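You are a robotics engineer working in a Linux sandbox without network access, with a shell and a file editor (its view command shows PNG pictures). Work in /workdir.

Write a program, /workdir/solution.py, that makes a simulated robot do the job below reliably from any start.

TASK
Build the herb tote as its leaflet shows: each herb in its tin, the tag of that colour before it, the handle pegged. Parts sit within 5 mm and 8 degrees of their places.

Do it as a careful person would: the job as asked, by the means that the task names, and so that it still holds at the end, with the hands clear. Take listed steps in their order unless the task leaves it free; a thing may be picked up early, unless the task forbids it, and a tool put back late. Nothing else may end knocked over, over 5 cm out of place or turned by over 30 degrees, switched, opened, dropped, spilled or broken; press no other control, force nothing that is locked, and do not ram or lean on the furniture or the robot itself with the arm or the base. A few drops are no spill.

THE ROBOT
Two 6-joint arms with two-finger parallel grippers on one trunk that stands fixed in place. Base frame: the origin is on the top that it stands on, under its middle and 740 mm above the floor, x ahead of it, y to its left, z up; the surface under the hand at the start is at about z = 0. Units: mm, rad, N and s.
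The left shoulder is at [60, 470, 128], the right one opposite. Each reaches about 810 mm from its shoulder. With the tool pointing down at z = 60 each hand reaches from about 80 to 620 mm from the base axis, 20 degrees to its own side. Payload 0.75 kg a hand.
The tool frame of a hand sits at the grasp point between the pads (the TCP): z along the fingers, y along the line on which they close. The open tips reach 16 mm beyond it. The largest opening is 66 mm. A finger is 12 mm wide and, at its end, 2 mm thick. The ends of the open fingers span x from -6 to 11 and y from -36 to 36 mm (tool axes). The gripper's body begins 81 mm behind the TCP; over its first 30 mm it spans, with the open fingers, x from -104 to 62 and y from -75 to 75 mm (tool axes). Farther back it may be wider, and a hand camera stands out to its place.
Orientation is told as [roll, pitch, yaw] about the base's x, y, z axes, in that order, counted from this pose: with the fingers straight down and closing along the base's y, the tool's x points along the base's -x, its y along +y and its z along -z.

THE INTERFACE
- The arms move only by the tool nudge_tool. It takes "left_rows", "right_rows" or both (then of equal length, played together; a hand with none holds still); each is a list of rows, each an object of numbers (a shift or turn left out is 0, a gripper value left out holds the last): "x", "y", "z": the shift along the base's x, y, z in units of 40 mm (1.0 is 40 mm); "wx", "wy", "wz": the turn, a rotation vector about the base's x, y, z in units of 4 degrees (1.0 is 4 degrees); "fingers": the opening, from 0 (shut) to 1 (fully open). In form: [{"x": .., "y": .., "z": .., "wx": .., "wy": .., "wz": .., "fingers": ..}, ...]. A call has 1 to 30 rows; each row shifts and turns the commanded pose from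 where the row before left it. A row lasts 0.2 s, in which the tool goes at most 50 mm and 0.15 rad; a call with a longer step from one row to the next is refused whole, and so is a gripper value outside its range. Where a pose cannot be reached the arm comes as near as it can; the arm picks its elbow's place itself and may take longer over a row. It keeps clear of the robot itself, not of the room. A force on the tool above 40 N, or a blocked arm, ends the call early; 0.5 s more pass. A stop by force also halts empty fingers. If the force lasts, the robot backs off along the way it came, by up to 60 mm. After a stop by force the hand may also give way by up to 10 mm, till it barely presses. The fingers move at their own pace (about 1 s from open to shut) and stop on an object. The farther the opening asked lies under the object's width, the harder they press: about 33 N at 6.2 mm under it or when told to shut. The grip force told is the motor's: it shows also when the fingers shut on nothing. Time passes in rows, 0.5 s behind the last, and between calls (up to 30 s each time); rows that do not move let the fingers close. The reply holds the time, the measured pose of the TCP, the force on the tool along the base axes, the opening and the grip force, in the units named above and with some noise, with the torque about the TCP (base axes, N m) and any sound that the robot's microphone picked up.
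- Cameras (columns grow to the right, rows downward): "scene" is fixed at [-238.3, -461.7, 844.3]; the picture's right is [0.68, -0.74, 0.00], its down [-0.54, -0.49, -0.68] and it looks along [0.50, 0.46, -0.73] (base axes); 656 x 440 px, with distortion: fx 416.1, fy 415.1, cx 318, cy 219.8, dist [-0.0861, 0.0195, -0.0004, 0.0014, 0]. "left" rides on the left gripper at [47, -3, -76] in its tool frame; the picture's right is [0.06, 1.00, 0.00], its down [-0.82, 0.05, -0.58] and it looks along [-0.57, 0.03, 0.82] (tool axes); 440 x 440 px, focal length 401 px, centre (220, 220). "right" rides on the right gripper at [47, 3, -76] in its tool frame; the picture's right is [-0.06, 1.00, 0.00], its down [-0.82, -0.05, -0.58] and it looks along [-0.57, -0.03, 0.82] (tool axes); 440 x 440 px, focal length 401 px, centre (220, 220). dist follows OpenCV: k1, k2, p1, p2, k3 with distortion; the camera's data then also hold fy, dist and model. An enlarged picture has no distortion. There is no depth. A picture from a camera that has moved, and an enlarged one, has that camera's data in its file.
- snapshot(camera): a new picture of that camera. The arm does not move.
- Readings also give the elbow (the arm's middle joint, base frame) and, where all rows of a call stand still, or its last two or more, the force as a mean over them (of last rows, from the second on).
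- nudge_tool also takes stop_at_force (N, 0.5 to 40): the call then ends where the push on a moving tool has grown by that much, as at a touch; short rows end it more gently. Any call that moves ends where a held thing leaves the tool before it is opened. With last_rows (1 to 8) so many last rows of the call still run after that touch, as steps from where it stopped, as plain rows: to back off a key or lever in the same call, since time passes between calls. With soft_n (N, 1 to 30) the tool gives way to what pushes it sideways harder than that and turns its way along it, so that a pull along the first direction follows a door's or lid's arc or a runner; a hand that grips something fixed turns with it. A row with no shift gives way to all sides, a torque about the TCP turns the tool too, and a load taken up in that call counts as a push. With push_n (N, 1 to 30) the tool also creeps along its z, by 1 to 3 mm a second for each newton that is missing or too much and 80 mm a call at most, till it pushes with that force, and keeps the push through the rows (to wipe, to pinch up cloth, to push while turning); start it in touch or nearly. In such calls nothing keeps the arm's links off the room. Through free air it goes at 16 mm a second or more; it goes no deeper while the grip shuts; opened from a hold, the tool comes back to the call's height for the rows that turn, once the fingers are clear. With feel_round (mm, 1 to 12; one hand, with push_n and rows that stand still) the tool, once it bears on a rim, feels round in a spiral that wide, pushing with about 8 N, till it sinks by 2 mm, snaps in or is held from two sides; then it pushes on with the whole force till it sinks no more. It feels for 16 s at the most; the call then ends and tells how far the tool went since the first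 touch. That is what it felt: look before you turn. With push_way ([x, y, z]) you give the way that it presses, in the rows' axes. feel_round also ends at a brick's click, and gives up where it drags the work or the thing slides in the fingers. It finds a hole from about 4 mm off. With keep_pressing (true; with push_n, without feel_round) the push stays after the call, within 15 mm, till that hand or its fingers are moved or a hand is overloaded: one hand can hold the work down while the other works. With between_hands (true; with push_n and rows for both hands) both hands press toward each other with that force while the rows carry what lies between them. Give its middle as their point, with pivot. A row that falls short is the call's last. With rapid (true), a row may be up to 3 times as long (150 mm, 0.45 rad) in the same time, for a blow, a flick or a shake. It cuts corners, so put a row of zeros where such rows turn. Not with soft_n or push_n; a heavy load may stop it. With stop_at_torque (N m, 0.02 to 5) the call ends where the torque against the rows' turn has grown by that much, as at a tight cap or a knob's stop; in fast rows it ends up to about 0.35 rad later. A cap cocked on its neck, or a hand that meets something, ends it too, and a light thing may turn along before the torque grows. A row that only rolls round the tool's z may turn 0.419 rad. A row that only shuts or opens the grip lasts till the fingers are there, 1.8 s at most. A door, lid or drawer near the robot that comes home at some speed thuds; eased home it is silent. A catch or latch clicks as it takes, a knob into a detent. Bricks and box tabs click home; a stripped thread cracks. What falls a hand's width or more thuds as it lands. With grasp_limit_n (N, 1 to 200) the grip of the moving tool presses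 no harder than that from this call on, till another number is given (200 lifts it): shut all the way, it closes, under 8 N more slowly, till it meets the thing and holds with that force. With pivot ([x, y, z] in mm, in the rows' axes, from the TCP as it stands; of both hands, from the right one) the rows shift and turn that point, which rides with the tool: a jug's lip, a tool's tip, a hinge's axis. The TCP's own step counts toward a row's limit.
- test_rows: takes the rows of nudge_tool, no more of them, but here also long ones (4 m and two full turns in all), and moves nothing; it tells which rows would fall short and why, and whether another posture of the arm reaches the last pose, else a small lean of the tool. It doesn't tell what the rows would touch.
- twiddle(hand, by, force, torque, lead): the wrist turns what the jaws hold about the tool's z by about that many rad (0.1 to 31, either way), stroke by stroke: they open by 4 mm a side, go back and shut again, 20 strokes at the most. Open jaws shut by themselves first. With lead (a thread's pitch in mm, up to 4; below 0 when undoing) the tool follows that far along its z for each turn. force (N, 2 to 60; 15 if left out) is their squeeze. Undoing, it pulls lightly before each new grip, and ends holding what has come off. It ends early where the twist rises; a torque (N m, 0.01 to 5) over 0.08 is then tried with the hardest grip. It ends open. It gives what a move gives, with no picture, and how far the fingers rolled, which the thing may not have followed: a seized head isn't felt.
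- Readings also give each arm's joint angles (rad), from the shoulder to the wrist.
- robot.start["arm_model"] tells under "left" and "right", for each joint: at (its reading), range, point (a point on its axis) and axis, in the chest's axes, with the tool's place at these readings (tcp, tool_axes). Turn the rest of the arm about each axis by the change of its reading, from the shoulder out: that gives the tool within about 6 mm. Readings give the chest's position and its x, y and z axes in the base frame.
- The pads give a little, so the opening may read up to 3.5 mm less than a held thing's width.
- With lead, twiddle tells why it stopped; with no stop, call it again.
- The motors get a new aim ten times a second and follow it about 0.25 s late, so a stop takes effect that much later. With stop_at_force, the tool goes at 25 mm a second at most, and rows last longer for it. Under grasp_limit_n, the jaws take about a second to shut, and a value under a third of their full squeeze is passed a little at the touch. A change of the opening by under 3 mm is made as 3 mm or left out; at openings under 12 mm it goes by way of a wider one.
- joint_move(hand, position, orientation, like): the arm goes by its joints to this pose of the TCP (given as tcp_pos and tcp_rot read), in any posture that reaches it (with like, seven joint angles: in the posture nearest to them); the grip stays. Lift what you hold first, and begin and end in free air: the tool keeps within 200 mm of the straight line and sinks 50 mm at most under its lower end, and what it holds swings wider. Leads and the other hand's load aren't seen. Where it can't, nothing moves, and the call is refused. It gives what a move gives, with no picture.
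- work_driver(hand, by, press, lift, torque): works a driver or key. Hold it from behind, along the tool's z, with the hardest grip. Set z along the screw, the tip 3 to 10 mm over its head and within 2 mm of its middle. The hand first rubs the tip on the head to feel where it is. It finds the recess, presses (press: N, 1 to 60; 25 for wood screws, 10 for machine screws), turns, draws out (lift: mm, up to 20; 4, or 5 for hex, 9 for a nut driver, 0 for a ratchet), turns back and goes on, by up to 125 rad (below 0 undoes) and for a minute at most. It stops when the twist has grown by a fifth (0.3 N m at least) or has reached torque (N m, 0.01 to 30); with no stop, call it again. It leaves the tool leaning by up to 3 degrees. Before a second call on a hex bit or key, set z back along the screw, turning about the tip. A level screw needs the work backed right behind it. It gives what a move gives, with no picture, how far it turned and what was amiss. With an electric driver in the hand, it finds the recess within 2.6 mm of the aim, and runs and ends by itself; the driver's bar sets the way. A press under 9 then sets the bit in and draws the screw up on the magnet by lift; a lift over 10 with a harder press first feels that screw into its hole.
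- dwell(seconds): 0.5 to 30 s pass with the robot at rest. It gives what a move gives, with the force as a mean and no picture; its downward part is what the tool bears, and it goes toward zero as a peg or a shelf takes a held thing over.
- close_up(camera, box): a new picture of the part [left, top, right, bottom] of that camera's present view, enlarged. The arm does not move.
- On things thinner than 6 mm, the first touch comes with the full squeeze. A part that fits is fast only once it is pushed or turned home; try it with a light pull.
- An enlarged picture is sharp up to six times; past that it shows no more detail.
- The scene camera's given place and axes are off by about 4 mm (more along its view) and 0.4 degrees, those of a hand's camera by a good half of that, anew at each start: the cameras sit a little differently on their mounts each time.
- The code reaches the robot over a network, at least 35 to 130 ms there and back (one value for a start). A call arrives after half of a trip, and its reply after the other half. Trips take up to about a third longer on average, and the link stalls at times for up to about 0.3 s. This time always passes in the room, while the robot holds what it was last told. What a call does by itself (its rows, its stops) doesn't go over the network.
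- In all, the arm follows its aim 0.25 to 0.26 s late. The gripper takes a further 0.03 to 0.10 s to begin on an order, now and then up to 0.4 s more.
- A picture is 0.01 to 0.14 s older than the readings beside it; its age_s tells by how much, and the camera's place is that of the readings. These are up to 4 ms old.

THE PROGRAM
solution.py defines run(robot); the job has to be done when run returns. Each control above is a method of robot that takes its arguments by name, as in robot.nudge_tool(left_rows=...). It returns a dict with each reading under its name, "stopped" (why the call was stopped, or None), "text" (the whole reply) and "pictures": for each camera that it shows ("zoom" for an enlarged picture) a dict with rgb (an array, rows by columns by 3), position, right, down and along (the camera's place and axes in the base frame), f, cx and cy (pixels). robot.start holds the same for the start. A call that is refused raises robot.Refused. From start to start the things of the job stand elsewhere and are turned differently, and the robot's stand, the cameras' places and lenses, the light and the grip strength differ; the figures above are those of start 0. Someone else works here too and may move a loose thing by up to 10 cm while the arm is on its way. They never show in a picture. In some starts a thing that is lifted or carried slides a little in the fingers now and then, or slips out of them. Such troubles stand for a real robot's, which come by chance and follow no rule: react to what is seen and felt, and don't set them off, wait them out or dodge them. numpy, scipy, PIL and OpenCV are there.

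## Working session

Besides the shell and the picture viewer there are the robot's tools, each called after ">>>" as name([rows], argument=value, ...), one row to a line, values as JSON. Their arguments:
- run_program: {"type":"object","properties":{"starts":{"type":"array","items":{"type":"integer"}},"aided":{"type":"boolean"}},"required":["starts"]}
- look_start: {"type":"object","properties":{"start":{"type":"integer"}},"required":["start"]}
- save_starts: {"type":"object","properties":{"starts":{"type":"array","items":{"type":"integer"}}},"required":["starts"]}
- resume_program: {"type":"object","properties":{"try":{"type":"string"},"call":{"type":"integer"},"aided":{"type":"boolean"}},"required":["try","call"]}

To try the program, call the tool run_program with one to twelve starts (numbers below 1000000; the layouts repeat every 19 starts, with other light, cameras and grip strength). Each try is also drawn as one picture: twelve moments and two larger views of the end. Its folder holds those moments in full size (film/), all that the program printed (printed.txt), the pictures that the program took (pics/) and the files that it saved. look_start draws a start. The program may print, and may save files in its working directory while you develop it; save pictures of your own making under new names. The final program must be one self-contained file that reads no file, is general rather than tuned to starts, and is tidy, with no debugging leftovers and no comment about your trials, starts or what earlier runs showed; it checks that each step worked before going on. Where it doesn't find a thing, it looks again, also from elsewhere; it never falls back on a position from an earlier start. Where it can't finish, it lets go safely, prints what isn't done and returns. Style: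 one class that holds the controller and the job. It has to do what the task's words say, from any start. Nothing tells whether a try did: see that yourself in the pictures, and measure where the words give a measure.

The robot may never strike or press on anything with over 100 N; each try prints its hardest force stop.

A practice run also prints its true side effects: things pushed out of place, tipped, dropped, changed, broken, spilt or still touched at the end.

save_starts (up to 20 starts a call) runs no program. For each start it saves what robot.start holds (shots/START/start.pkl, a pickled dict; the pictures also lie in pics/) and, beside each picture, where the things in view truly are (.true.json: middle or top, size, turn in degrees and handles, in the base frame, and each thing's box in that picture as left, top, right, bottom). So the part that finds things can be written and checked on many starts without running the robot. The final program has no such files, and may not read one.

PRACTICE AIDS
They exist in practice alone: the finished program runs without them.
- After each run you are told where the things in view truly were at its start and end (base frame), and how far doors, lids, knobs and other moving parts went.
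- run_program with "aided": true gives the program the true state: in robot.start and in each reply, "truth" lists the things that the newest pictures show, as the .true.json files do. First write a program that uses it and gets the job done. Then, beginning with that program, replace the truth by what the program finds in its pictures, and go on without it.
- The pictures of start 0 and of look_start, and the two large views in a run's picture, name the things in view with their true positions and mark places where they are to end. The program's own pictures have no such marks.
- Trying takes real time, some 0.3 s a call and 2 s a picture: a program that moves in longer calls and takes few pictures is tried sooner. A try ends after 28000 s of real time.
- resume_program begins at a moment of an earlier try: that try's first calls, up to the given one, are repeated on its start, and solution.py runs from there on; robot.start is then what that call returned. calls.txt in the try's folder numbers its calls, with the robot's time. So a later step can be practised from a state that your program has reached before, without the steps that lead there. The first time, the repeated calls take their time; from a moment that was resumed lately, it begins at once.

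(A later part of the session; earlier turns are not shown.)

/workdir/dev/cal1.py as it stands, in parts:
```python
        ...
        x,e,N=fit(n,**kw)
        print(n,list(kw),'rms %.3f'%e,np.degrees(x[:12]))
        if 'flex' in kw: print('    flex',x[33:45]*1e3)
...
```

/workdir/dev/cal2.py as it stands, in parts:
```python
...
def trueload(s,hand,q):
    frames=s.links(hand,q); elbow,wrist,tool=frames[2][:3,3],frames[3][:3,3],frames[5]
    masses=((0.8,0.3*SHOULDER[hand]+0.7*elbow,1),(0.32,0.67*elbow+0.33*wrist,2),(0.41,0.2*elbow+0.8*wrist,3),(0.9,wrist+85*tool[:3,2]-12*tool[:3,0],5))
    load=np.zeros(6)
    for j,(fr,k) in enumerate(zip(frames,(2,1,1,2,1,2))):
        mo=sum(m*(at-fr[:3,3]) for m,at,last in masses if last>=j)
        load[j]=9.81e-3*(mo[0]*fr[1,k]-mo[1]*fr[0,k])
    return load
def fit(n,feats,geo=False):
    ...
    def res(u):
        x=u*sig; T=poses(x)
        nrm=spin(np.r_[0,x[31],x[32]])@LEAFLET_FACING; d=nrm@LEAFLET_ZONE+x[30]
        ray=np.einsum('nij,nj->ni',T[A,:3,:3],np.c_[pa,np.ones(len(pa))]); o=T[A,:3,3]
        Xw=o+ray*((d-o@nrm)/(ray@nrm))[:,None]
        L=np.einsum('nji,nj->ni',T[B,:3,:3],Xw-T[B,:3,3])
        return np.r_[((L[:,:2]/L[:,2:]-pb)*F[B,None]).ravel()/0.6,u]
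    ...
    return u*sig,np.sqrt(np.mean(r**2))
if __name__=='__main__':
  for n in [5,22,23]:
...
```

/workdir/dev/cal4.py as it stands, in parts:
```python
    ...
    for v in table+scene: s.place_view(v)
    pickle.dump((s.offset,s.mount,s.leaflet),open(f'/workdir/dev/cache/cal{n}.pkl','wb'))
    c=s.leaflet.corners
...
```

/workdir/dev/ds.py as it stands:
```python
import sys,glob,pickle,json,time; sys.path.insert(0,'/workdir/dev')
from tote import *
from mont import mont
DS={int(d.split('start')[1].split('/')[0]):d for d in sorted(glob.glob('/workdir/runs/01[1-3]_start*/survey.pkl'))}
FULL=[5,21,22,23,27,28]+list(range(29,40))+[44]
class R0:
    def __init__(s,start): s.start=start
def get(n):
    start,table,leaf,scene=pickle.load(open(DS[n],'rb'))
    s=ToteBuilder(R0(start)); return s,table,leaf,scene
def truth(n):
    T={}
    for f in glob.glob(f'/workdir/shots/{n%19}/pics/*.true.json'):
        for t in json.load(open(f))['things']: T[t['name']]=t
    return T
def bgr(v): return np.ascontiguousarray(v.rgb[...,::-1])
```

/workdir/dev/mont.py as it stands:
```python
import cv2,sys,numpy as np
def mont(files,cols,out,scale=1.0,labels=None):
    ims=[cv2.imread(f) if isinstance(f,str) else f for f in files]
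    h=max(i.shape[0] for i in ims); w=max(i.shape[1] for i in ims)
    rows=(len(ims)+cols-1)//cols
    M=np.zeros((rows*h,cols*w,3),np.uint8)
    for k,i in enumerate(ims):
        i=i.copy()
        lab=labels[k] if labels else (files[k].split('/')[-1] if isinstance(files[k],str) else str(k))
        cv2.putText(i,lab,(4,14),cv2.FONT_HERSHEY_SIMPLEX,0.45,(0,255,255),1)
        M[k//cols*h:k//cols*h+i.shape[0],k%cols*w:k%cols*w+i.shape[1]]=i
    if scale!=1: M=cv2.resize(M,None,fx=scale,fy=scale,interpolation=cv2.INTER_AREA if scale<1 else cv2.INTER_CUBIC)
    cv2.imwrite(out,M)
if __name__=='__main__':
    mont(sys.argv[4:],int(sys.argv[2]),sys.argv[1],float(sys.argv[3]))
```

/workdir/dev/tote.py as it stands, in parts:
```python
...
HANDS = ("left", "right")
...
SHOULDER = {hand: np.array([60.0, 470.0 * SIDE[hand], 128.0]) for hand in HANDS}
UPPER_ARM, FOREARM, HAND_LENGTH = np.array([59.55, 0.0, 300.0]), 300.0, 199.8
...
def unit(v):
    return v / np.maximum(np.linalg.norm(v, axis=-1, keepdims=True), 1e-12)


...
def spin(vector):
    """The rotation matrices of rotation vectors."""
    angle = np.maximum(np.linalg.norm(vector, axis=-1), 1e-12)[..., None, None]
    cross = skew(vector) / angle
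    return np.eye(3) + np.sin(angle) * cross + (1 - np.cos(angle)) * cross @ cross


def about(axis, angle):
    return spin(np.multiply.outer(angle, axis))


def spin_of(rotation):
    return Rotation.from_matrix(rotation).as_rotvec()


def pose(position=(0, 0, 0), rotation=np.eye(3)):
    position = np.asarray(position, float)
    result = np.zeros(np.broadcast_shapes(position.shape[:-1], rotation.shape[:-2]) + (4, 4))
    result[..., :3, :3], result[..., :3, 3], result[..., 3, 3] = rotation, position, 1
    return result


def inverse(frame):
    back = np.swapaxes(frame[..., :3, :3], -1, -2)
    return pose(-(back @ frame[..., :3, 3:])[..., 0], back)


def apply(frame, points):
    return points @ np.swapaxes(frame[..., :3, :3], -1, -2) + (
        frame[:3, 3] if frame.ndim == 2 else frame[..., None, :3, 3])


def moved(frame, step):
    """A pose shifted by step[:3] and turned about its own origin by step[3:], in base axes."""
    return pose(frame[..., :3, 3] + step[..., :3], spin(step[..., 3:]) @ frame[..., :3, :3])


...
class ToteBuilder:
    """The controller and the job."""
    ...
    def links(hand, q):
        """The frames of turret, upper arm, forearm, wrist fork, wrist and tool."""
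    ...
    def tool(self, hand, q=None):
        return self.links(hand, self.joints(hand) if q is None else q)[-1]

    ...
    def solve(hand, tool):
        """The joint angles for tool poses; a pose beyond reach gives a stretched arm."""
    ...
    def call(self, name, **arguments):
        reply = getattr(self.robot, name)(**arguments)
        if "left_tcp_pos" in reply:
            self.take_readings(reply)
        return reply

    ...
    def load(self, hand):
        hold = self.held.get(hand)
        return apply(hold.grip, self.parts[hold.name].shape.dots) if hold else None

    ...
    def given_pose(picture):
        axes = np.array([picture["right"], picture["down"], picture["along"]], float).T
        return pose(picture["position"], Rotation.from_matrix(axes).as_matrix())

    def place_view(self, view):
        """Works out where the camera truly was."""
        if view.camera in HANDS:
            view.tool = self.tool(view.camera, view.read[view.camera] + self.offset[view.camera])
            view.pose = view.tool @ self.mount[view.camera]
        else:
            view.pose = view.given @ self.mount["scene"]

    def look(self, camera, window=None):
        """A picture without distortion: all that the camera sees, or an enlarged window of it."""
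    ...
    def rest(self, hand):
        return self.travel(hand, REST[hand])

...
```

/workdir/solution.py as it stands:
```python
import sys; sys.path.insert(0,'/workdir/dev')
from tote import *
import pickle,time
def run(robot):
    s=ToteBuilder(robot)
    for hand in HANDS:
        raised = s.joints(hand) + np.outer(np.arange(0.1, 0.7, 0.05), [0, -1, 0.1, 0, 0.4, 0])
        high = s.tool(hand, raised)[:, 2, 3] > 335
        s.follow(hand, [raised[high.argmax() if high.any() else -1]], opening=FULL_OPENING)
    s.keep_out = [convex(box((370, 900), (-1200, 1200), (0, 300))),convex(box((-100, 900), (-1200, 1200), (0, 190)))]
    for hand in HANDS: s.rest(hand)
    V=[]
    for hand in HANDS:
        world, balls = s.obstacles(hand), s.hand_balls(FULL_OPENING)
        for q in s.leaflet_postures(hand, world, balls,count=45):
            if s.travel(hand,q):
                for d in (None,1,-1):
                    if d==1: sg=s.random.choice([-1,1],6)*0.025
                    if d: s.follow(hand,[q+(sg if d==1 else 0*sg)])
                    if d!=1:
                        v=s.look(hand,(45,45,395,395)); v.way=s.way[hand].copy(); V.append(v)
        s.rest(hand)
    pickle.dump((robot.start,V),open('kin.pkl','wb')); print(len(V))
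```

>>> run_program(starts=[27,37])

```text
start 27: the program ran to its end; ended at 764 s after 479 calls; force stops 0; side effects: none; picture: runs/014_start27/film.png
truly, at the start (base frame, mm): pine tote floor middle [195.0, 14.0, 18.0], turned 122.0 degrees; four-hole tin holder middle [256.0, 340.0, 8.0], turned -91.0 degrees; green end board middle [469.0, 410.0, 115.0], turned -90.0 degrees; pine slat middle [364.0, -5.0, 22.0], turned -88.0 degrees; pink herb tag middle [584.0, 386.0, 9.0], turned -3.0 degrees; green end board middle [469.0, 345.0, 115.0], turned -90.0 degrees; pine slat middle [404.0, -4.0, 22.0], turned -88.0 degrees; chive plug middle [417.0, -391.0, 74.0], turned 101.0 degrees; basil plug middle [314.0, -507.0, 63.0], turned -39.0 degrees; blue herb tin middle [139.0, -316.0, 40.0], turned -23.0 degrees; tote handle middle [444.0, -2.0, 26.0], turned -88.0 degrees; blue herb tag middle [379.0, 504.0, 9.0], turned 75.0 degrees; red wooden peg middle [577.0, 239.0, 20.0], turned -52.0 degrees; purple sage plug middle [570.0, -305.0, 66.0], turned -160.0 degrees; red wooden peg middle [174.0, 248.0, 20.0], turned -63.0 degrees; yellow herb tin middle [257.0, -331.0, 40.0], turned -39.0 degrees
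truly, at the end (base frame, mm): pine tote floor middle [195.0, 14.0, 18.0], turned 122.0 degrees; four-hole tin holder middle [256.0, 340.0, 8.0], turned -91.0 degrees; green end board middle [469.0, 410.0, 115.0], turned -90.0 degrees; pine slat middle [364.0, -5.0, 22.0], turned -88.0 degrees; pink herb tag middle [584.0, 386.0, 9.0], turned -3.0 degrees; green end board middle [469.0, 345.0, 115.0], turned -90.0 degrees; pine slat middle [404.0, -4.0, 22.0], turned -88.0 degrees; chive plug middle [417.0, -391.0, 74.0], turned 101.0 degrees; basil plug middle [314.0, -507.0, 63.0], turned -39.0 degrees; blue herb tin middle [139.0, -316.0, 40.0], turned -23.0 degrees; tote handle middle [444.0, -2.0, 26.0], turned -88.0 degrees; blue herb tag middle [379.0, 504.0, 9.0], turned 75.0 degrees; red wooden peg middle [577.0, 239.0, 20.0], turned -52.0 degrees; purple sage plug middle [570.0, -305.0, 66.0], turned -160.0 degrees; yellow herb tin middle [257.0, -331.0, 40.0], turned -39.0 degrees; pink herb tin middle [185.0, -199.0, 40.0], turned -179.0 degrees
180

start 37: the program ran to its end; ended at 705 s after 475 calls; force stops 0; side effects: none; picture: runs/014_start37/film.png
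truly, at the start (base frame, mm): pine tote floor middle [197.0, 10.0, 18.0], turned -82.0 degrees; four-hole tin holder middle [243.0, 370.0, 8.0], turned -80.0 degrees; green end board middle [469.0, 410.0, 115.0], turned -90.0 degrees; pine slat middle [395.0, -17.0, 22.0], turned -88.0 degrees; pink herb tag middle [315.0, 435.0, 8.0], turned -57.0 degrees; green end board middle [469.0, 345.0, 115.0], turned -90.0 degrees; pine slat middle [435.0, -16.0, 22.0], turned -88.0 degrees; chive plug middle [503.0, -317.0, 74.0], turned 81.0 degrees; basil plug middle [405.0, -505.0, 63.0], turned -133.0 degrees; blue herb tin middle [323.0, -361.0, 40.0], turned 127.0 degrees; tote handle middle [475.0, -15.0, 26.0], turned -88.0 degrees; blue herb tag middle [439.0, 508.0, 9.0], turned -8.0 degrees; red wooden peg middle [344.0, 101.0, 20.0], turned 31.0 degrees; purple sage plug middle [407.0, -291.0, 66.0], turned 77.0 degrees; red wooden peg middle [561.0, 258.0, 20.0], turned 87.0 degrees; yellow herb tin middle [251.0, -233.0, 40.0], turned -10.0 degrees
truly, at the end (base frame, mm): pine tote floor middle [197.0, 10.0, 18.0], turned -82.0 degrees; four-hole tin holder middle [243.0, 370.0, 8.0], turned -80.0 degrees; green end board middle [469.0, 410.0, 115.0], turned -90.0 degrees; pine slat middle [395.0, -17.0, 22.0], turned -88.0 degrees; pink herb tag middle [315.0, 435.0, 8.0], turned -57.0 degrees; green end board middle [469.0, 345.0, 115.0], turned -90.0 degrees; pine slat middle [435.0, -16.0, 22.0], turned -88.0 degrees; chive plug middle [503.0, -317.0, 74.0], turned 81.0 degrees; basil plug middle [405.0, -505.0, 63.0], turned -133.0 degrees; blue herb tin middle [323.0, -361.0, 40.0], turned 127.0 degrees; tote handle middle [475.0, -15.0,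 26.0], turned -88.0 degrees; blue herb tag middle [439.0, 508.0, 9.0], turned -8.0 degrees; red wooden peg middle [344.0, 101.0, 20.0], turned 31.0 degrees; purple sage plug middle [407.0, -291.0, 66.0], turned 77.0 degrees; red wooden peg middle [561.0, 258.0, 20.0], turned 87.0 degrees; yellow herb tin middle [251.0, -233.0, 40.0], turned -10.0 degrees
180
```

```bash
cd /workdir/dev; ls ../runs/014_start27 | head; cat > kin1.py <<'EOF'
from ds import *
np.set_printoptions(precision=2,suppress=True,linewidth=220)
n=int(sys.argv[1])
start,V=pickle.load(open(f'/workdir/runs/014_start{n}/kin.pkl','rb'))
s=ToteBuilder(R0(start)); s.offset,s.mount,lf=pickle.load(open(f'cache/cal{n}.pkl','rb'))
for v in V: s.place_view(v)
c=lf.corners; o=c[1]; ex=unit(c[2]-c[0]); ey=unit(c[0]-c[1]); ez=np.cross(ex,ey); o=o+2*ez*np.sign(ez[0])
L=pose(o,np.array([ex,ey,ez]).T); S=1.5
# homography of each view to a mosaic, by ECC
K=lambda v:np.array([[v.focal,0,v.centre[0]],[0,v.focal,v.centre[1]],[0,0,1]])
def H0(v):
    T=inverse(v.pose)@L; H=K(v)@np.c_[T[:3,0]/S,T[:3,1]/S,T[:3,3]]; return H/H[2,2]
G=[cv2.cvtColor(v.rgb,cv2.COLOR_RGB2GRAY).astype(np.float32) for v in V]
Hs=[H0(v) for v in V]; size=(666,455)
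def warp(g,H): return cv2.warpPerspective(g,H,size,flags=cv2.WARP_INVERSE_MAP|cv2.INTER_CUBIC,borderValue=np.nan)
import warnings; warnings.simplefilter('ignore')
grid=np.array([(x,y) for x in range(50,620,22) for y in range(40,420,22)],np.float32)
def hp(a):
    a=np.nan_to_num(a,nan=np.nanmedian(a)); b=cv2.GaussianBlur(a,(0,0),6); return np.clip(128+150*(cv2.GaussianBlur(a,(0,0),1.0)-b)/b,0,255).astype(np.uint8)
for it in range(3):
    W=[warp(g,H) for g,H in zip(G,Hs)]
    M=hp(np.nanmedian([w/np.nanmedian(w)*128 for w in W[::2]],0))
    pts=cv2.goodFeaturesToTrack(M[30:-25,35:-35],300,0.05,14).reshape(-1,2)+np.float32([35,30])
    obs=[]
    for k,w in enumerate(W):
        p,st,err=cv2.calcOpticalFlowPyrLK(M,hp(w),pts,None,winSize=(21,21),maxLevel=1)
        valid=cv2.erode(np.isfinite(w).astype(np.uint8),np.ones((25,25)))[pts[:,1].astype(int),pts[:,0].astype(int)]>0
        ok=(st.ravel()>0)&valid
        if ok.sum()<20: obs.append(None); continue
        D,inl=cv2.findHomography(pts[ok],p[ok],cv2.RANSAC,0.8); inl=inl.ravel()>0
        px=cv2.perspectiveTransform(p[ok][inl][None].astype(float),Hs[k])[0]
        obs.append((pts[ok][inl]/S,px) if inl.sum()>25 else None)
        if inl.sum()>25: Hs[k]=Hs[k]@D
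    print(it,sum(o is not None for o in obs),np.median([len(o[0]) for o in obs if o]))
for v in V: v.rgb=None
pickle.dump((start,V,obs,L),open(f'/tmp/kin{n}.pkl','wb'))
EOF
export OMP_NUM_THREADS=1; (python3 kin1.py 27 > /tmp/o0 2>&1 & python3 kin1.py 37 > /tmp/o1 2>&1; wait); cat /tmp/o0 /tmp/o1
cat > kin2.py <<'EOF'
from ds import *
from cal2 import trueload
np.set_printoptions(precision=2,suppress=True,linewidth=220)
n=int(sys.argv[1]); start,V,obs,L=pickle.load(open(f'/tmp/kin{n}.pkl','rb'))
s=ToteBuilder(R0(start)); off,mount,lf=pickle.load(open(f'cache/cal{n}.pkl','rb'))
keep=[k for k,o in enumerate(obs) if o]; V=[V[k] for k in keep]; obs=[(obs[k][0][::3],obs[k][1][::3]) for k in keep]
I=np.concatenate([np.full(len(o[0]),k) for k,o in enumerate(obs)]); P=np.vstack([o[0] for o in obs]).astype(float); PX=np.vstack([o[1] for o in obs])
hand=np.array([HANDS.index(v.camera) for v in V]); Q=np.array([v.read[v.camera] for v in V]); LD=np.array([trueload(s,v.camera,v.read[v.camera]+off[v.camera]) for v in V]); WY=np.array([v.way for v in V])
F=V[0].focal; Fs=np.array([v.focal for v in V]); Cs=np.array([v.centre for v in V])
D=dict(flex=LD,sign=np.tanh(LD/0.03),way=WY,gain=Q,wayfree=WY*(1-np.tanh(np.abs(LD)/0.1)))
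for k in range(1,9): D[f's{k}']=np.sin(k*Q); D[f'c{k}']=np.cos(k*Q)
def fit(feats,geo=False,free=False):
    Phi=np.array([D[f] for f in feats]).reshape(-1,len(V),6); nf=len(feats)*12
    m=[4,4,4,.004,.004,.004]
    sig=np.r_[[.03]*12,m,m,[20,20,20,.05,.05,.05],[.01]*3,[2e-5]*2,[.005]*nf,([2,2,2,.003,.003,.003]*12 if geo else [])]
    def poses(x):
        q=Q+x[:12].reshape(2,6)[hand]+(x[35:35+nf].reshape(-1,2,6)[:,hand]*Phi).sum(0)
        g=x[35+nf:].reshape(2,6,6)[hand] if geo else np.zeros((len(V),6,6))
        T=np.eye(4)
        for j,(sh,ax) in enumerate(zip((np.array([SHOULDER[h] for h in HANDS])[hand],0*Z,UPPER_ARM,FOREARM*Z,0*Z,HAND_LENGTH*Z),(Z,Y,Y,Z,Y,Z))):
            T=T@pose(sh+g[:,j,:3],spin(g[:,j,3:])@about(ax,q[:,j]))
        return T@moved(np.array([s.given_mount[h] for h in HANDS]),x[12:24].reshape(2,6))[hand]
    def res(u):
        x=u*sig; T=inverse(poses(x))@moved(L,x[24:30])
        p=(P@np.array([[1+x[30],x[31]],[0,1+x[32]]]))/(1+P@x[33:35])[:,None]
        l=np.einsum('nij,nj->ni',T[I,:3,:2],p)+T[I,:3,3]
        return np.r_[(l[:,:2]/l[:,2:]*Fs[I,None]+Cs[I]-PX).ravel()/1.5,u]
    u=np.zeros(len(sig))
    for it in range(3):
        r=res(u); J=np.stack([(res(u+1e-4*e)-r)/1e-4 for e in np.eye(len(u))],1)
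        u-=np.linalg.solve(J.T@J,J.T@r)
    r=(res(u)[:-len(u)]*1.5).reshape(-1,2)
    return u*sig,[np.sqrt(np.mean(r[hand[I]==h]**2)).round(3) for h in (0,1)]
if __name__=='__main__':
    for f in eval(sys.argv[2]):
        geo='geo' in f; f=[a for a in f.split() if a!='geo']; x,e=fit(f,geo); print(n,f,geo,*e)
        if len(sys.argv)>3: print((x[35:35+12*len(f)]*1e3).reshape(-1,12)); print(np.degrees(x[:12]),x[12:15],x[18:21])
EOF
A="['','flex','sign','way','gain','s1 c1','s2 c2','s3 c3','s4 c4','geo','s2 c2 flex','s2 c2 way','s2 c2 sign','s1 c1 s2 c2','s2 c2 flex sign','s1 c1 s2 c2 flex sign','s1 c1 s2 c2 flex sign way','s1 c1 s2 c2 flex sign way geo']"
(python3 kin2.py 27 "$A" > /tmp/o0 2>&1 & python3 kin2.py 37 "$A" > /tmp/o1 2>&1; wait); cat /tmp/o0 /tmp/o1
```

```text
calls.txt
film
film.png
kin.pkl
pics
printed.txt
solution.py
0 180 84.0
1 180 180.5
2 180 181.0
0 180 149.5
1 180 171.0
2 180 167.0
27 [] False 0.371 0.877
27 ['flex'] False 0.341 0.81
27 ['sign'] False 0.378 0.839
27 ['way'] False 0.368 0.871
27 ['gain'] False 0.33 0.804
27 ['s1', 'c1'] False 0.264 0.62
27 ['s2', 'c2'] False 0.279 0.649
27 ['s3', 'c3'] False 0.294 0.673
27 ['s4', 'c4'] False 0.307 0.705
27 [] True 0.24 0.551
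27 ['s2', 'c2', 'flex'] False 0.256 0.59
27 ['s2', 'c2', 'way'] False 0.276 0.644
27 ['s2', 'c2', 'sign'] False 0.277 0.639
27 ['s1', 'c1', 's2', 'c2'] False 0.246 0.576
27 ['s2', 'c2', 'flex', 'sign'] False 0.254 0.579
27 ['s1', 'c1', 's2', 'c2', 'flex', 'sign'] False 0.241 0.533
27 ['s1', 'c1', 's2', 'c2', 'flex', 'sign', 'way'] False 0.238 0.53
27 ['s1', 'c1', 's2', 'c2', 'flex', 'sign', 'way'] True 0.191 0.392
37 [] False 1.178 0.375
37 ['flex'] False 1.118 0.375
37 ['sign'] False 1.114 0.375
37 ['way'] False 1.161 0.373
37 ['gain'] False 1.116 0.366
37 ['s1', 'c1'] False 0.957 0.356
37 ['s2', 'c2'] False 1.001 0.364
37 ['s3', 'c3'] False 1.016 0.363
37 ['s4', 'c4'] False 1.009 0.363
37 [] True 0.902 0.328
37 ['s2', 'c2', 'flex'] False 0.966 0.344
37 ['s2', 'c2', 'way'] False 0.993 0.359
37 ['s2', 'c2', 'sign'] False 0.942 0.357
37 ['s1', 'c1', 's2', 'c2'] False 0.85 0.338
37 ['s2', 'c2', 'flex', 'sign'] False 0.921 0.34
37 ['s1', 'c1', 's2', 'c2', 'flex', 'sign'] False 0.787 0.328
37 ['s1', 'c1', 's2', 'c2', 'flex', 'sign', 'way'] False 0.768 0.324
37 ['s1', 'c1', 's2', 'c2', 'flex', 'sign', 'way'] True 0.62 0.283
```

```bash
cd /workdir/dev; cat plot.py | head -30; cat > kin3.py <<'EOF'
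import sys; sys.argv=[sys.argv[0],sys.argv[1]]
from kin2 import *
x,e=fit([]); h=int(np.argmax(e)); H=HANDS[h]
Lx=moved(L,x[24:30]); M=moved(s.given_mount[H],x[12+6*h:18+6*h]); out=[]
for k in np.flatnonzero(hand==h):
    p=P[I==k]; p=(p@np.array([[1+x[30],x[31]],[0,1+x[32]]]))/(1+p@x[33:35])[:,None]; Xw=apply(Lx,np.c_[p,0*p[:,0]])
    def r(d):
        T=s.tool(H,Q[k]+x[6*h:6*h+6]+d)@M; l=apply(inverse(T),Xw); return np.r_[(l[:,:2]/l[:,2:]*Fs[k]+Cs[k]-PX[I==k]).ravel()/0.15,d/0.004]
    d=np.zeros(6)
    for it in range(3):
        r0=r(d); J=np.stack([(r(d+1e-5*e)-r0)/1e-5 for e in np.eye(6)],1); d-=np.linalg.lstsq(J,r0,rcond=None)[0]
    out.append(np.r_[Q[k],LD[k],d*1e3,np.sqrt(np.mean(r(d)[:-6]**2))*.15])
out=np.array(out); print(out[:,12:].std(0),out[:,18].mean())
img=np.full((6*150,10*170,3),255,np.uint8)
for j in range(6):
    for c,k in enumerate([0,1,2,3,4,5,7,8,9,10]):
        a=out[:,k]; cv2.rectangle(img,(c*170,j*150),(c*170+169,j*150+149),(200,200,200)); cv2.putText(img,f'd{j} vs {"qL"[k//6]}{k%6} {a.min():.1f}..{a.max():.1f}',(c*170+3,j*150+12),0,.38,(0,0,200))
        for u,v in zip((a-a.min())/np.ptp(a),out[:,12+j]): cv2.circle(img,(int(c*170+8+154*u),int(j*150+75-np.clip(v,-10,10)*7)),2,(0,0,0),-1)
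cv2.imwrite(f'/workdir/view/k{n}.png',img)
EOF
export OMP_NUM_THREADS=1; python3 kin3.py 37; python3 kin3.py 27
```

```text
import cv2,numpy as np
def plots(series,out,cols=3,w=500,h=330):
    ims=[]
    for name,sets in series:
        im=np.full((h,w,3),255,np.uint8)
        X=np.concatenate([s[0] for s in sets]);Y=np.concatenate([s[1] for s in sets])
        x0,x1,y0,y1=X.min(),X.max()+1e-9,Y.min(),Y.max()+1e-9
        f=lambda x,y:(int(50+(x-x0)/(x1-x0)*(w-60)),int(h-25-(y-y0)/(y1-y0)*(h-50)))
        if y0<0<y1: cv2.line(im,f(x0,0),f(x1,0),(200,200,200))
        if x0<0<x1: cv2.line(im,f(0,y0),f(0,y1),(200,200,200))
        for s,c in zip(sets,[(200,0,0),(0,0,220),(0,150,0),(0,0,0),(200,0,200),(0,150,200)]):
            pts=[f(x,y) for x,y in zip(s[0],s[1])]
            for p in pts: cv2.circle(im,p,2,c,-1)
            if len(s)>2: cv2.polylines(im,[np.array(pts)],False,c,1)
        T=lambda t,p:cv2.putText(im,t,p,0,0.4,(0,0,0),1)
        T(name,(200,14));T('%.3g'%y1,(2,28));T('%.3g'%y0,(2,h-25));T('%.3g'%x0,(50,h-8));T('%.3g'%x1,(w-50,h-8))
        ims.append(im)
    while len(ims)%cols: ims.append(ims[0]*0)
    cv2.imwrite(out,np.vstack([np.hstack(ims[i:i+cols]) for i in range(0,len(ims),cols)]))
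[2.34 2.61 3.63 3.95 3.61 3.33 0.01] 0.07289385594301909
[6.67 4.68 8.23 9.05 7.86 8.72 0.03] 0.11528455771090973
```

View /workdir/view/k37.png

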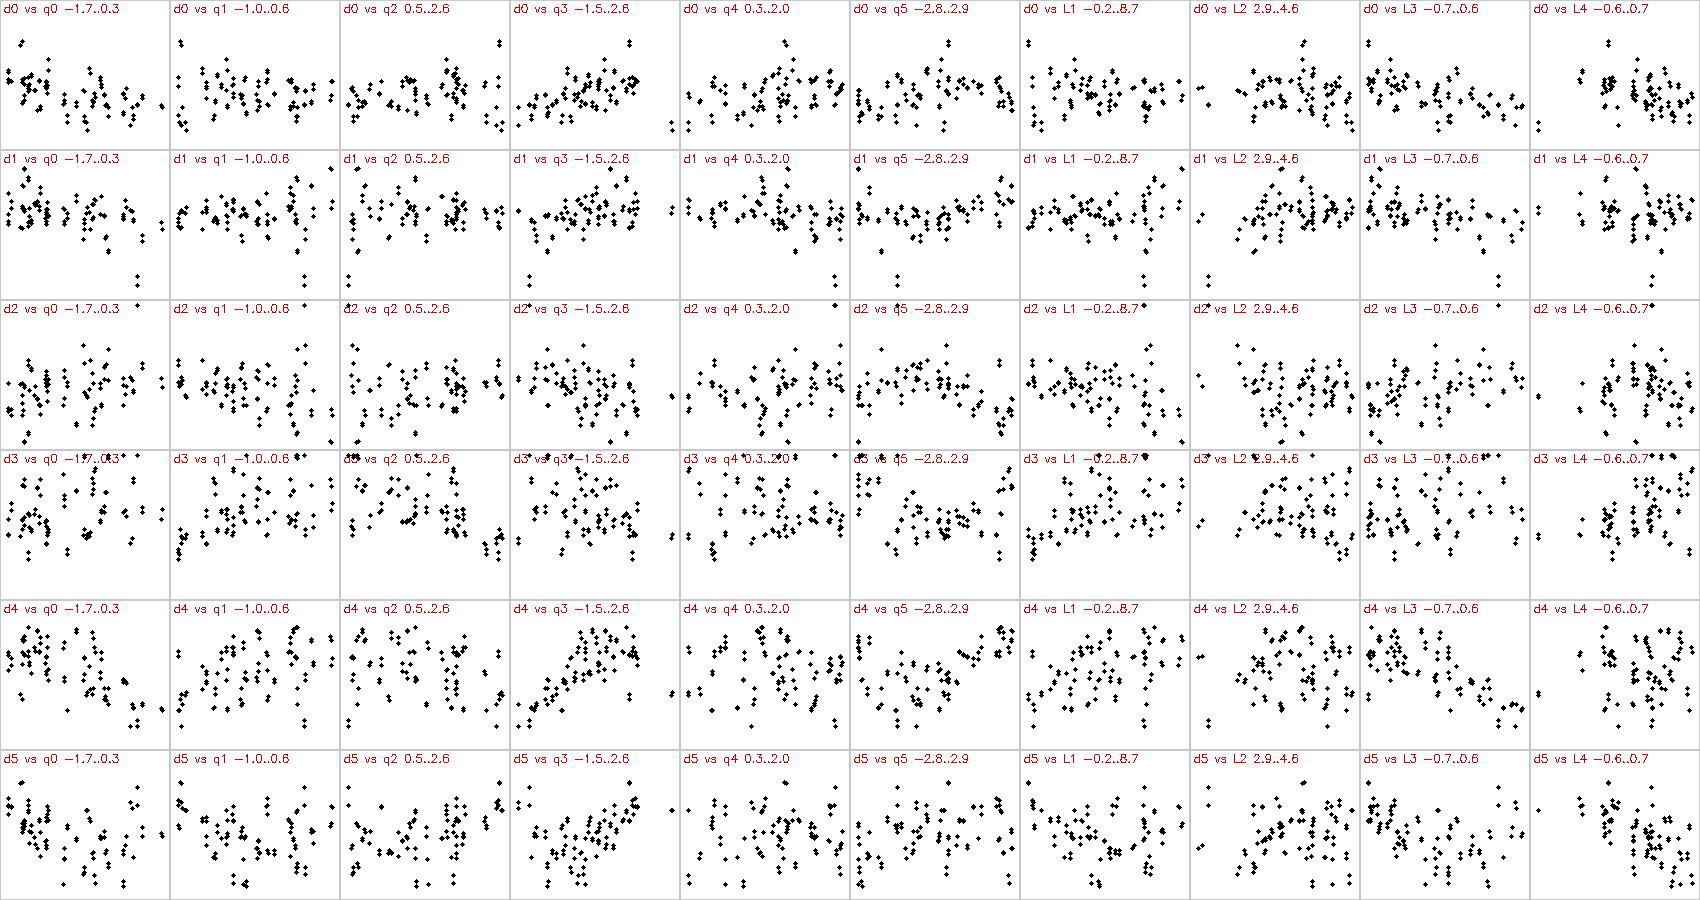

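```bash
cd /workdir/dev; cat > kin4.py <<'EOF'
import sys; sys.argv=[sys.argv[0],sys.argv[1]]
from kin2 import *
for H in HANDS: print(H,np.array(start[H+'_joint angles']).round(3),ToteBuilder(R0(start)).read[H].round(3).tolist())
def lin(H,q,d):
    fr=s.links(H,q); p=fr[5][:,:3,3]; st=np.zeros((len(q),6))
    for j,k in enumerate((2,1,1,2,1,2)):
        a=fr[j][:,:3,k]; st+=d[...,j:j+1]*np.c_[np.cross(a,p-fr[j][:,:3,3]),a]
    return fr[5],st
def fit2(mode,feats=[]):
    Phi=np.array([D[f] for f in feats]).reshape(-1,len(V),6); nf=len(feats)*12
    m=[4,4,4,.004,.004,.004]
    sig=np.r_[[.03]*12,m,m,[20,20,20,.05,.05,.05],[.01]*3,[2e-5]*2,[.005]*nf]
    def poses(x):
        T=np.zeros((len(V),4,4))
        dd=x[:12].reshape(2,6)[hand]+(x[35:35+nf].reshape(-1,2,6)[:,hand]*Phi).sum(0)
        for h,H in enumerate(HANDS):
            q=Q[hand==h]; d=dd[hand==h]
            if mode=='exact': t=s.tool(H,q+d)
            elif mode=='fwd': t=moved(*lin(H,q,d))
            elif mode=='back':
                Tr=s.tool(H,q); qq=q+d
                for _ in range(5):
                    t,st=lin(H,qq,d); t=moved(Tr,st); qq=s.solve(H,t)
            T[hand==h]=t@moved(s.given_mount[H],x[12+6*h:18+6*h])
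        return T
    def res(u):
        x=u*sig; T=inverse(poses(x))@moved(L,x[24:30])
        p=(P@np.array([[1+x[30],x[31]],[0,1+x[32]]]))/(1+P@x[33:35])[:,None]
        l=np.einsum('nij,nj->ni',T[I,:3,:2],p)+T[I,:3,3]
        return np.r_[(l[:,:2]/l[:,2:]*Fs[I,None]+Cs[I]-PX).ravel()/1.5,u]
    u=np.zeros(len(sig)); u[:12]=np.r_[off['left'],off['right']]/.03
    for it in range(4):
        r=res(u); J=np.stack([(res(u+1e-4*e)-r)/1e-4 for e in np.eye(len(u))],1)
        u-=np.linalg.solve(J.T@J,J.T@r)
    r=(res(u)[:-len(u)]*1.5).reshape(-1,2)
    return u*sig,[np.sqrt(np.mean(r[hand[I]==h]**2)).round(3) for h in (0,1)]
if __name__=='__main__':
  for mode in ('exact','fwd','back'):
    x,e=fit2(mode); print(n,mode,*e,np.degrees(x[:12]),x[12:15],x[18:21])
EOF
export OMP_NUM_THREADS=1; (python3 kin4.py 27 > /tmp/o0 2>&1 & python3 kin4.py 37 > /tmp/o1 2>&1; wait); cat /tmp/o0 /tmp/o1
```

```text
left [0.87 0.04 0.   1.43 0.   1.69 0.86] [-0.866, 0.042, 1.428, 0.001, 1.686, -0.864]
right [0.92 0.38 0.   1.   0.   1.78 0.92] [0.921, 0.38, 1.002, 0.0, 1.777, 0.918]
27 exact 0.371 0.877 [ 0.26 -0.03 -0.22 -1.63  0.69  2.57 -2.46 -0.57  0.16  4.58  2.91 -2.92] [-1.36 -0.07  1.21] [-0.24 -1.15  1.11]
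27 fwd 0.406 1.211 [ 0.35 -0.03 -0.22 -1.65  0.66  1.96 -2.42 -0.63  0.14  4.67  2.85  0.17] [-1.74  0.34  1.61] [-1.31 -3.71  1.38]
27 back 0.374 0.817 [ 0.2  -0.04 -0.22 -1.59  0.72  2.63 -2.47 -0.5   0.18  4.48  2.91  1.29] [-1.89  0.06  2.17] [-0.3  -4.15  2.39]
left [0.9  0.29 0.   1.1  0.   1.77 0.9 ] [-0.905, 0.287, 1.101, 0.0, 1.769, -0.9]
right [0.92 0.35 0.   1.13 0.   1.68 0.92] [0.92, 0.347, 1.134, -0.001, 1.677, 0.915]
37 exact 1.178 0.375 [ 0.32  0.31  0.34  1.58  3.22 -1.02  1.76  0.24  0.02 -2.06 -1.52 -1.1 ] [ 0.65 -2.02 -0.29] [-1.3   3.18 -1.73]
37 fwd 1.109 0.411 [ 0.34  0.37  0.33  1.63  3.23 -2.19  1.77  0.28  0.   -2.03 -1.52 -1.58] [ 1.01 -1.41 -0.83] [-1.31  3.6  -1.81]
37 back 1.217 0.398 [ 0.3   0.29  0.34  1.62  3.19  2.41  1.75  0.25  0.03 -2.09 -1.52 -1.3 ] [ 0.06 -4.72  0.09] [-1.2   3.35 -1.88]
```

```bash
cd /workdir/dev; cat > kin5.py <<'EOF'
from ds import *
np.set_printoptions(precision=2,suppress=True,linewidth=220)
L=pickle.load(open('/workdir/runs/006_start24/log.pkl','rb')); out={h:[] for h in HANDS}
for e in L[1:]:
    r=e[2]
    if 'left_tcp_pos' in r: last=r
    for k,d in r.get('pictures',{}).items():
        h=e[1]['camera']
        if h in HANDS:
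            T=pose(last[h+'_tcp_pos'],Rotation.from_euler("xyz", last[h + "_tcp_rot"]).as_matrix() @ np.diag([-1, 1, -1]))
            M=inverse(T)@ToteBuilder.given_pose(d); out[h].append(np.r_[M[:3,3],1e3*spin_of(M[:3,:3])])
for h in HANDS: print(h,len(out[h]),np.mean(out[h],0),np.std(out[h],0))
print(last['left_tcp_pos'],last['left_tcp_rot'],d['position'],d['along'])
EOF
python3 kin5.py
cat > kin6.py <<'EOF'
import sys; sys.argv=[sys.argv[0],sys.argv[1]]
import kin2
from kin2 import *
# greedy search over cross terms: joint j error ~ feature
x,e=fit([]); h=int(np.argmax(e)); H=HANDS[h]; sel=hand==h
def resid(x,dq,dT=None):
    T=s.tool(H,Q[sel]+x[6*h:6*h+6]+dq)
    if dT is not None: T=dT(T)
    T=inverse(T@moved(s.given_mount[H],x[12+6*h:18+6*h]))@moved(L,x[24:30]); idx=np.cumsum(sel)-1; m=sel[I]
    p=(P[m]@np.array([[1+x[30],x[31]],[0,1+x[32]]]))/(1+P[m]@x[33:35])[:,None]
    l=np.einsum('nij,nj->ni',T[idx[I[m]],:3,:2],p)+T[idx[I[m]],:3,3]
    return (l[:,:2]/l[:,2:]*Fs[I[m],None]+Cs[I[m]]-PX[m]).ravel()
r0=resid(x,0); row=np.repeat((np.cumsum(sel)-1)[I[sel[I]]],2)
base=[k for k in list(range(6*h,6*h+6))+list(range(12+6*h,18+6*h))+list(range(24,35))]
eps=lambda k:1e-8 if k>32 else 1e-5
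B=np.stack([(resid(x+eps(k)*np.eye(35)[k],0)-r0)/eps(k) for k in base],1)
dirs={f'j{j}':(resid(x,1e-5*np.eye(6)[j])-r0)/1e-5 for j in range(6)}
for k in range(6):
    dirs[f'tool{k}']=(resid(x,0,lambda T:T@moved(np.eye(4),1e-5*np.eye(6)[k]))-r0)/1e-5
    dirs[f'base{k}']=(resid(x,0,lambda T:moved(T,1e-5*np.eye(6)[k]))-r0)/1e-5
q=Q[sel]; T=s.tool(H,q); feats={'1':np.ones(len(q))}
for j in range(6):
    feats[f'q{j}']=q[:,j]; feats[f'L{j}']=LD[sel,j]; feats[f'sg{j}']=np.sign(LD[sel,j])
    for k in (1,2): feats[f's{k}q{j}']=np.sin(k*q[:,j]); feats[f'c{k}q{j}']=np.cos(k*q[:,j])
for a in range(3):
    feats[f'p{a}']=T[:,a,3]/500
    for b in range(3): feats[f'R{a}{b}']=T[:,a,b]
names=[];cols=[]
for a,d in dirs.items():
    for b,f in feats.items(): names.append((a,b)); cols.append(d*f[row])
C=np.array(cols).T; chosen=[]
for it in range(10):
    A=np.c_[B,C[:,chosen]]; Qm=np.linalg.qr(A/np.linalg.norm(A,axis=0))[0]; r=r0-Qm@(Qm.T@r0); Cr=C-Qm@(Qm.T@C); nn=(Cr**2).sum(0)
    g=(Cr.T@r)**2/(nn+1e-6*(C**2).sum(0)+1e-9); o=np.argsort(-g)[:3]
    print(n,'rms %.3f'%np.sqrt(np.mean(r**2)),[(names[k],round(float(g[k]/(r@r)),2),round(float(-(Cr[:,k]@r)/nn[k]),4)) for k in o]); chosen.append(o[0])
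EOF
export OMP_NUM_THREADS=1; (python3 kin6.py 27 > /tmp/o0 2>&1 & python3 kin6.py 37 > /tmp/o1 2>&1; wait); cat /tmp/o0 /tmp/o1
```

```text
left 18 [  46.85   -2.41  -75.15 -489.94 -459.82 1459.22] [0.36 0.21 0.17 1.52 0.65 0.54]
right 23 [  47.49    2.02  -75.47 -471.28 -498.65 1573.96] [0.41 0.22 0.33 0.66 0.98 0.81]
[367.7, 215.5, 350.1] [0.073, -0.005, 0.299] [325.  194.  424.2] [ 0.52  0.26 -0.81]
27 rms 0.683 [(('base5', 'c2q3'), 0.2, 0.0022), (('j0', 'c2q3'), 0.19, 0.001), (('base1', 'c2q3'), 0.18, 0.6967)]
27 rms 0.611 [(('base3', 's1q4'), 0.14, -0.0043), (('base3', 'c2q1'), 0.14, -0.0045), (('base1', 'c2q1'), 0.13, -1.6085)]
27 rms 0.567 [(('j2', 's2q3'), 0.13, -0.0007), (('base4', 's2q3'), 0.11, -0.0012), (('base2', 's2q3'), 0.1, 0.5749)]
27 rms 0.528 [(('j2', 'sg4'), 0.13, -0.0008), (('j2', 'L4'), 0.12, -0.002), (('j4', 'R02'), 0.12, -0.0028)]
27 rms 0.492 [(('j4', 'R02'), 0.18, -0.0032), (('base4', 'R02'), 0.15, -0.0048), (('j0', 'R10'), 0.15, -0.0015)]
27 rms 0.447 [(('base3', 'R10'), 0.09, -0.0018), (('j4', 's1q2'), 0.08, 0.0029), (('base3', 'R01'), 0.08, -0.0017)]
27 rms 0.426 [(('j2', 'q3'), 0.09, -0.0005), (('j4', 's1q2'), 0.08, 0.0027), (('j4', 'c2q2'), 0.08, -0.0008)]
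27 rms 0.405 [(('base3', 'sg4'), 0.1, 0.0019), (('base3', 'L4'), 0.08, 0.0035), (('j4', 'c2q1'), 0.08, 0.0016)]
27 rms 0.384 [(('base5', 'R01'), 0.1, 0.002), (('base5', 'R20'), 0.09, 0.0019), (('j5', 'c1q0'), 0.08, 0.0024)]
27 rms 0.364 [(('base1', 'c1q1'), 0.07, -2.5876), (('base1', 'c2q1'), 0.07, -0.7167), (('j4', 'c2q1'), 0.06, 0.0013)]
37 rms 1.165 [(('j0', 's1q4'), 0.29, 0.007), (('j0', 'c2q4'), 0.26, -0.0024), (('base1', 's1q4'), 0.24, 5.1939)]
37 rms 0.984 [(('base5', 'c1q5'), 0.13, -0.0025), (('j2', 'c1q0'), 0.12, -0.006), (('j2', 's1q3'), 0.12, 0.0024)]
37 rms 0.917 [(('base3', 'sg2'), 0.12, 0.0091), (('base3', '1'), 0.12, 0.0091), (('base2', 'p1'), 0.12, -4.4001)]
37 rms 0.859 [(('tool4', 'p0'), 0.08, -0.0059), (('tool0', 'p0'), 0.07, -2.969), (('tool3', 'L4'), 0.07, 0.0041)]
37 rms 0.823 [(('j1', 'p0'), 0.12, 0.0115), (('base4', 'q2'), 0.11, -0.0042), (('j2', 's1q5'), 0.11, 0.0013)]
37 rms 0.773 [(('j4', 's1q3'), 0.11, 0.0018), (('tool4', 'c1q3'), 0.1, 0.0028), (('j4', 's1q5'), 0.1, 0.0014)]
37 rms 0.729 [(('j2', 'c1q3'), 0.11, -0.0017), (('tool4', 'c1q3'), 0.11, 0.0027), (('base4', 'c1q3'), 0.1, -0.0035)]
37 rms 0.688 [(('base5', 'q3'), 0.14, -0.0027), (('j0', 'q3'), 0.12, -0.0015), (('j0', 'L4'), 0.07, 0.0022)]
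37 rms 0.639 [(('base5', 's1q5'), 0.07, 0.0015), (('j3', 'c1q1'), 0.06, 0.0049), (('base3', 'c1q5'), 0.06, -0.0016)]
37 rms 0.616 [(('j3', 'c1q1'), 0.08, 0.0051), (('j3', 'c2q1'), 0.06, 0.0014), (('j4', 'L3'), 0.06, 0.0059)]
```

```bash
cd /workdir; sed -n 20,26p runs/014_start37/calls.txt | cut -c1-400; ls runs/014_start37/pics | head -8; cat runs/014_start37/pics/$(ls runs/014_start37/pics | grep json | sed -n 10p) | head -c 900
```

```text
20 36.9 s nudge_tool
21 37.0 s close_up
22 43.6 s nudge_tool
23 45.4 s nudge_tool
24 45.4 s close_up
25 46.6 s nudge_tool
26 47.8 s nudge_tool
000_left.json
000_left.png
000_right.json
000_right.png
000_scene.json
000_scene.png
010_zoom.json
010_zoom.png
{"position": [350.4, 400.8, 456.4], "right": [0.4087, -0.4724, 0.781], "down": [-0.7874, -0.6151, 0.04], "along": [0.4614, -0.6312, -0.6234], "f": 504.3, "cx": 220.0, "cy": 220.0, "age_s": 0.081}
```

```bash
cd /workdir; python3 - <<'EOF'
s=open('solution.py').read()
a=s.index('                for d in (None,1,-1):'); b=s.index('        s.rest(hand)\n    pickle')
s=s[:a]+'''                r=s.call('dwell',seconds=0.5); rd=s.read[hand].copy()
                v=s.look(hand,(45,45,395,395)); v.way=s.way[hand].copy(); v.rd=rd; v.ja=r[hand+'_joint angles']; V.append(v)
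'''+s[b:]
open('solution.py','w').write(s.replace('count=45','count=60'))
EOF
tail -14 solution.py
```

```text
        raised = s.joints(hand) + np.outer(np.arange(0.1, 0.7, 0.05), [0, -1, 0.1, 0, 0.4, 0])
        high = s.tool(hand, raised)[:, 2, 3] > 335
        s.follow(hand, [raised[high.argmax() if high.any() else -1]], opening=FULL_OPENING)
    s.keep_out = [convex(box((370, 900), (-1200, 1200), (0, 300))),convex(box((-100, 900), (-1200, 1200), (0, 190)))]
    for hand in HANDS: s.rest(hand)
    V=[]
    for hand in HANDS:
        world, balls = s.obstacles(hand), s.hand_balls(FULL_OPENING)
        for q in s.leaflet_postures(hand, world, balls,count=60):
            if s.travel(hand,q):
                r=s.call('dwell',seconds=0.5); rd=s.read[hand].copy()
                v=s.look(hand,(45,45,395,395)); v.way=s.way[hand].copy(); v.rd=rd; v.ja=r[hand+'_joint angles']; V.append(v)
        s.rest(hand)
    pickle.dump((robot.start,V),open('kin.pkl','wb')); print(len(V))
```

>>> run_program(starts=[27,37])

```text
start 27: the program ran to its end; ended at 734 s after 384 calls; force stops 0; side effects: none; picture: runs/015_start27/film.png
truly, at the start (base frame, mm): pine tote floor middle [195.0, 14.0, 18.0], turned 122.0 degrees; four-hole tin holder middle [256.0, 340.0, 8.0], turned -91.0 degrees; green end board middle [469.0, 410.0, 115.0], turned -90.0 degrees; pine slat middle [364.0, -5.0, 22.0], turned -88.0 degrees; pink herb tag middle [584.0, 386.0, 9.0], turned -3.0 degrees; green end board middle [469.0, 345.0, 115.0], turned -90.0 degrees; pine slat middle [404.0, -4.0, 22.0], turned -88.0 degrees; chive plug middle [417.0, -391.0, 74.0], turned 101.0 degrees; basil plug middle [314.0, -507.0, 63.0], turned -39.0 degrees; blue herb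 tin middle [139.0, -316.0, 40.0], turned -23.0 degrees; tote handle middle [444.0, -2.0, 26.0], turned -88.0 degrees; blue herb tag middle [379.0, 504.0, 9.0], turned 75.0 degrees; red wooden peg middle [577.0, 239.0, 20.0], turned -52.0 degrees; purple sage plug middle [570.0, -305.0, 66.0], turned -160.0 degrees; red wooden peg middle [174.0, 248.0, 20.0], turned -63.0 degrees; yellow herb tin middle [257.0, -331.0, 40.0], turned -39.0 degrees
truly, at the end (base frame, mm): pine tote floor middle [195.0, 14.0, 18.0], turned 122.0 degrees; four-hole tin holder middle [256.0, 340.0, 8.0], turned -91.0 degrees; green end board middle [469.0, 410.0, 115.0], turned -90.0 degrees; pine slat middle [364.0, -5.0, 22.0], turned -88.0 degrees; pink herb tag middle [584.0, 386.0, 9.0], turned -3.0 degrees; green end board middle [469.0, 345.0, 115.0], turned -90.0 degrees; pine slat middle [404.0, -4.0, 22.0], turned -88.0 degrees; chive plug middle [417.0, -391.0, 74.0], turned 101.0 degrees; basil plug middle [314.0, -507.0, 63.0], turned -39.0 degrees; blue herb tin middle [139.0, -316.0, 40.0], turned -23.0 degrees; tote handle middle [444.0, -2.0, 26.0], turned -88.0 degrees; blue herb tag middle [379.0, 504.0, 9.0], turned 75.0 degrees; red wooden peg middle [577.0, 239.0, 20.0], turned -52.0 degrees; purple sage plug middle [570.0, -305.0, 66.0], turned -160.0 degrees; yellow herb tin middle [257.0, -331.0, 40.0], turned -39.0 degrees; pink herb tin middle [185.0, -199.0, 40.0], turned -179.0 degrees
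120

start 37: the program ran to its end; ended at 693 s after 383 calls; force stops 0; side effects: none; picture: runs/015_start37/film.png
truly, at the start (base frame, mm): pine tote floor middle [197.0, 10.0, 18.0], turned -82.0 degrees; four-hole tin holder middle [243.0, 370.0, 8.0], turned -80.0 degrees; green end board middle [469.0, 410.0, 115.0], turned -90.0 degrees; pine slat middle [395.0, -17.0, 22.0], turned -88.0 degrees; pink herb tag middle [315.0, 435.0, 8.0], turned -57.0 degrees; green end board middle [469.0, 345.0, 115.0], turned -90.0 degrees; pine slat middle [435.0, -16.0, 22.0], turned -88.0 degrees; chive plug middle [503.0, -317.0, 74.0], turned 81.0 degrees; basil plug middle [405.0, -505.0, 63.0], turned -133.0 degrees; blue herb tin middle [323.0, -361.0, 40.0], turned 127.0 degrees; tote handle middle [475.0, -15.0, 26.0], turned -88.0 degrees; blue herb tag middle [439.0, 508.0, 9.0], turned -8.0 degrees; red wooden peg middle [344.0, 101.0, 20.0], turned 31.0 degrees; purple sage plug middle [407.0, -291.0, 66.0], turned 77.0 degrees; red wooden peg middle [561.0, 258.0, 20.0], turned 87.0 degrees; yellow herb tin middle [251.0, -233.0, 40.0], turned -10.0 degrees
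truly, at the end (base frame, mm): pine tote floor middle [197.0, 10.0, 18.0], turned -82.0 degrees; four-hole tin holder middle [243.0, 370.0, 8.0], turned -80.0 degrees; green end board middle [469.0, 410.0, 115.0], turned -90.0 degrees; pine slat middle [395.0, -17.0, 22.0], turned -88.0 degrees; pink herb tag middle [315.0, 435.0, 8.0], turned -57.0 degrees; green end board middle [469.0, 345.0, 115.0], turned -90.0 degrees; pine slat middle [435.0, -16.0, 22.0], turned -88.0 degrees; chive plug middle [503.0, -317.0, 74.0], turned 81.0 degrees; basil plug middle [405.0, -505.0, 63.0], turned -133.0 degrees; blue herb tin middle [323.0, -361.0, 40.0], turned 127.0 degrees; tote handle middle [475.0, -15.0, 26.0], turned -88.0 degrees; blue herb tag middle [439.0, 508.0, 9.0], turned -8.0 degrees; red wooden peg middle [344.0, 101.0, 20.0], turned 31.0 degrees; purple sage plug middle [407.0, -291.0, 66.0], turned 77.0 degrees; red wooden peg middle [561.0, 258.0, 20.0], turned 87.0 degrees; yellow herb tin middle [251.0, -233.0, 40.0], turned -10.0 degrees
120
```

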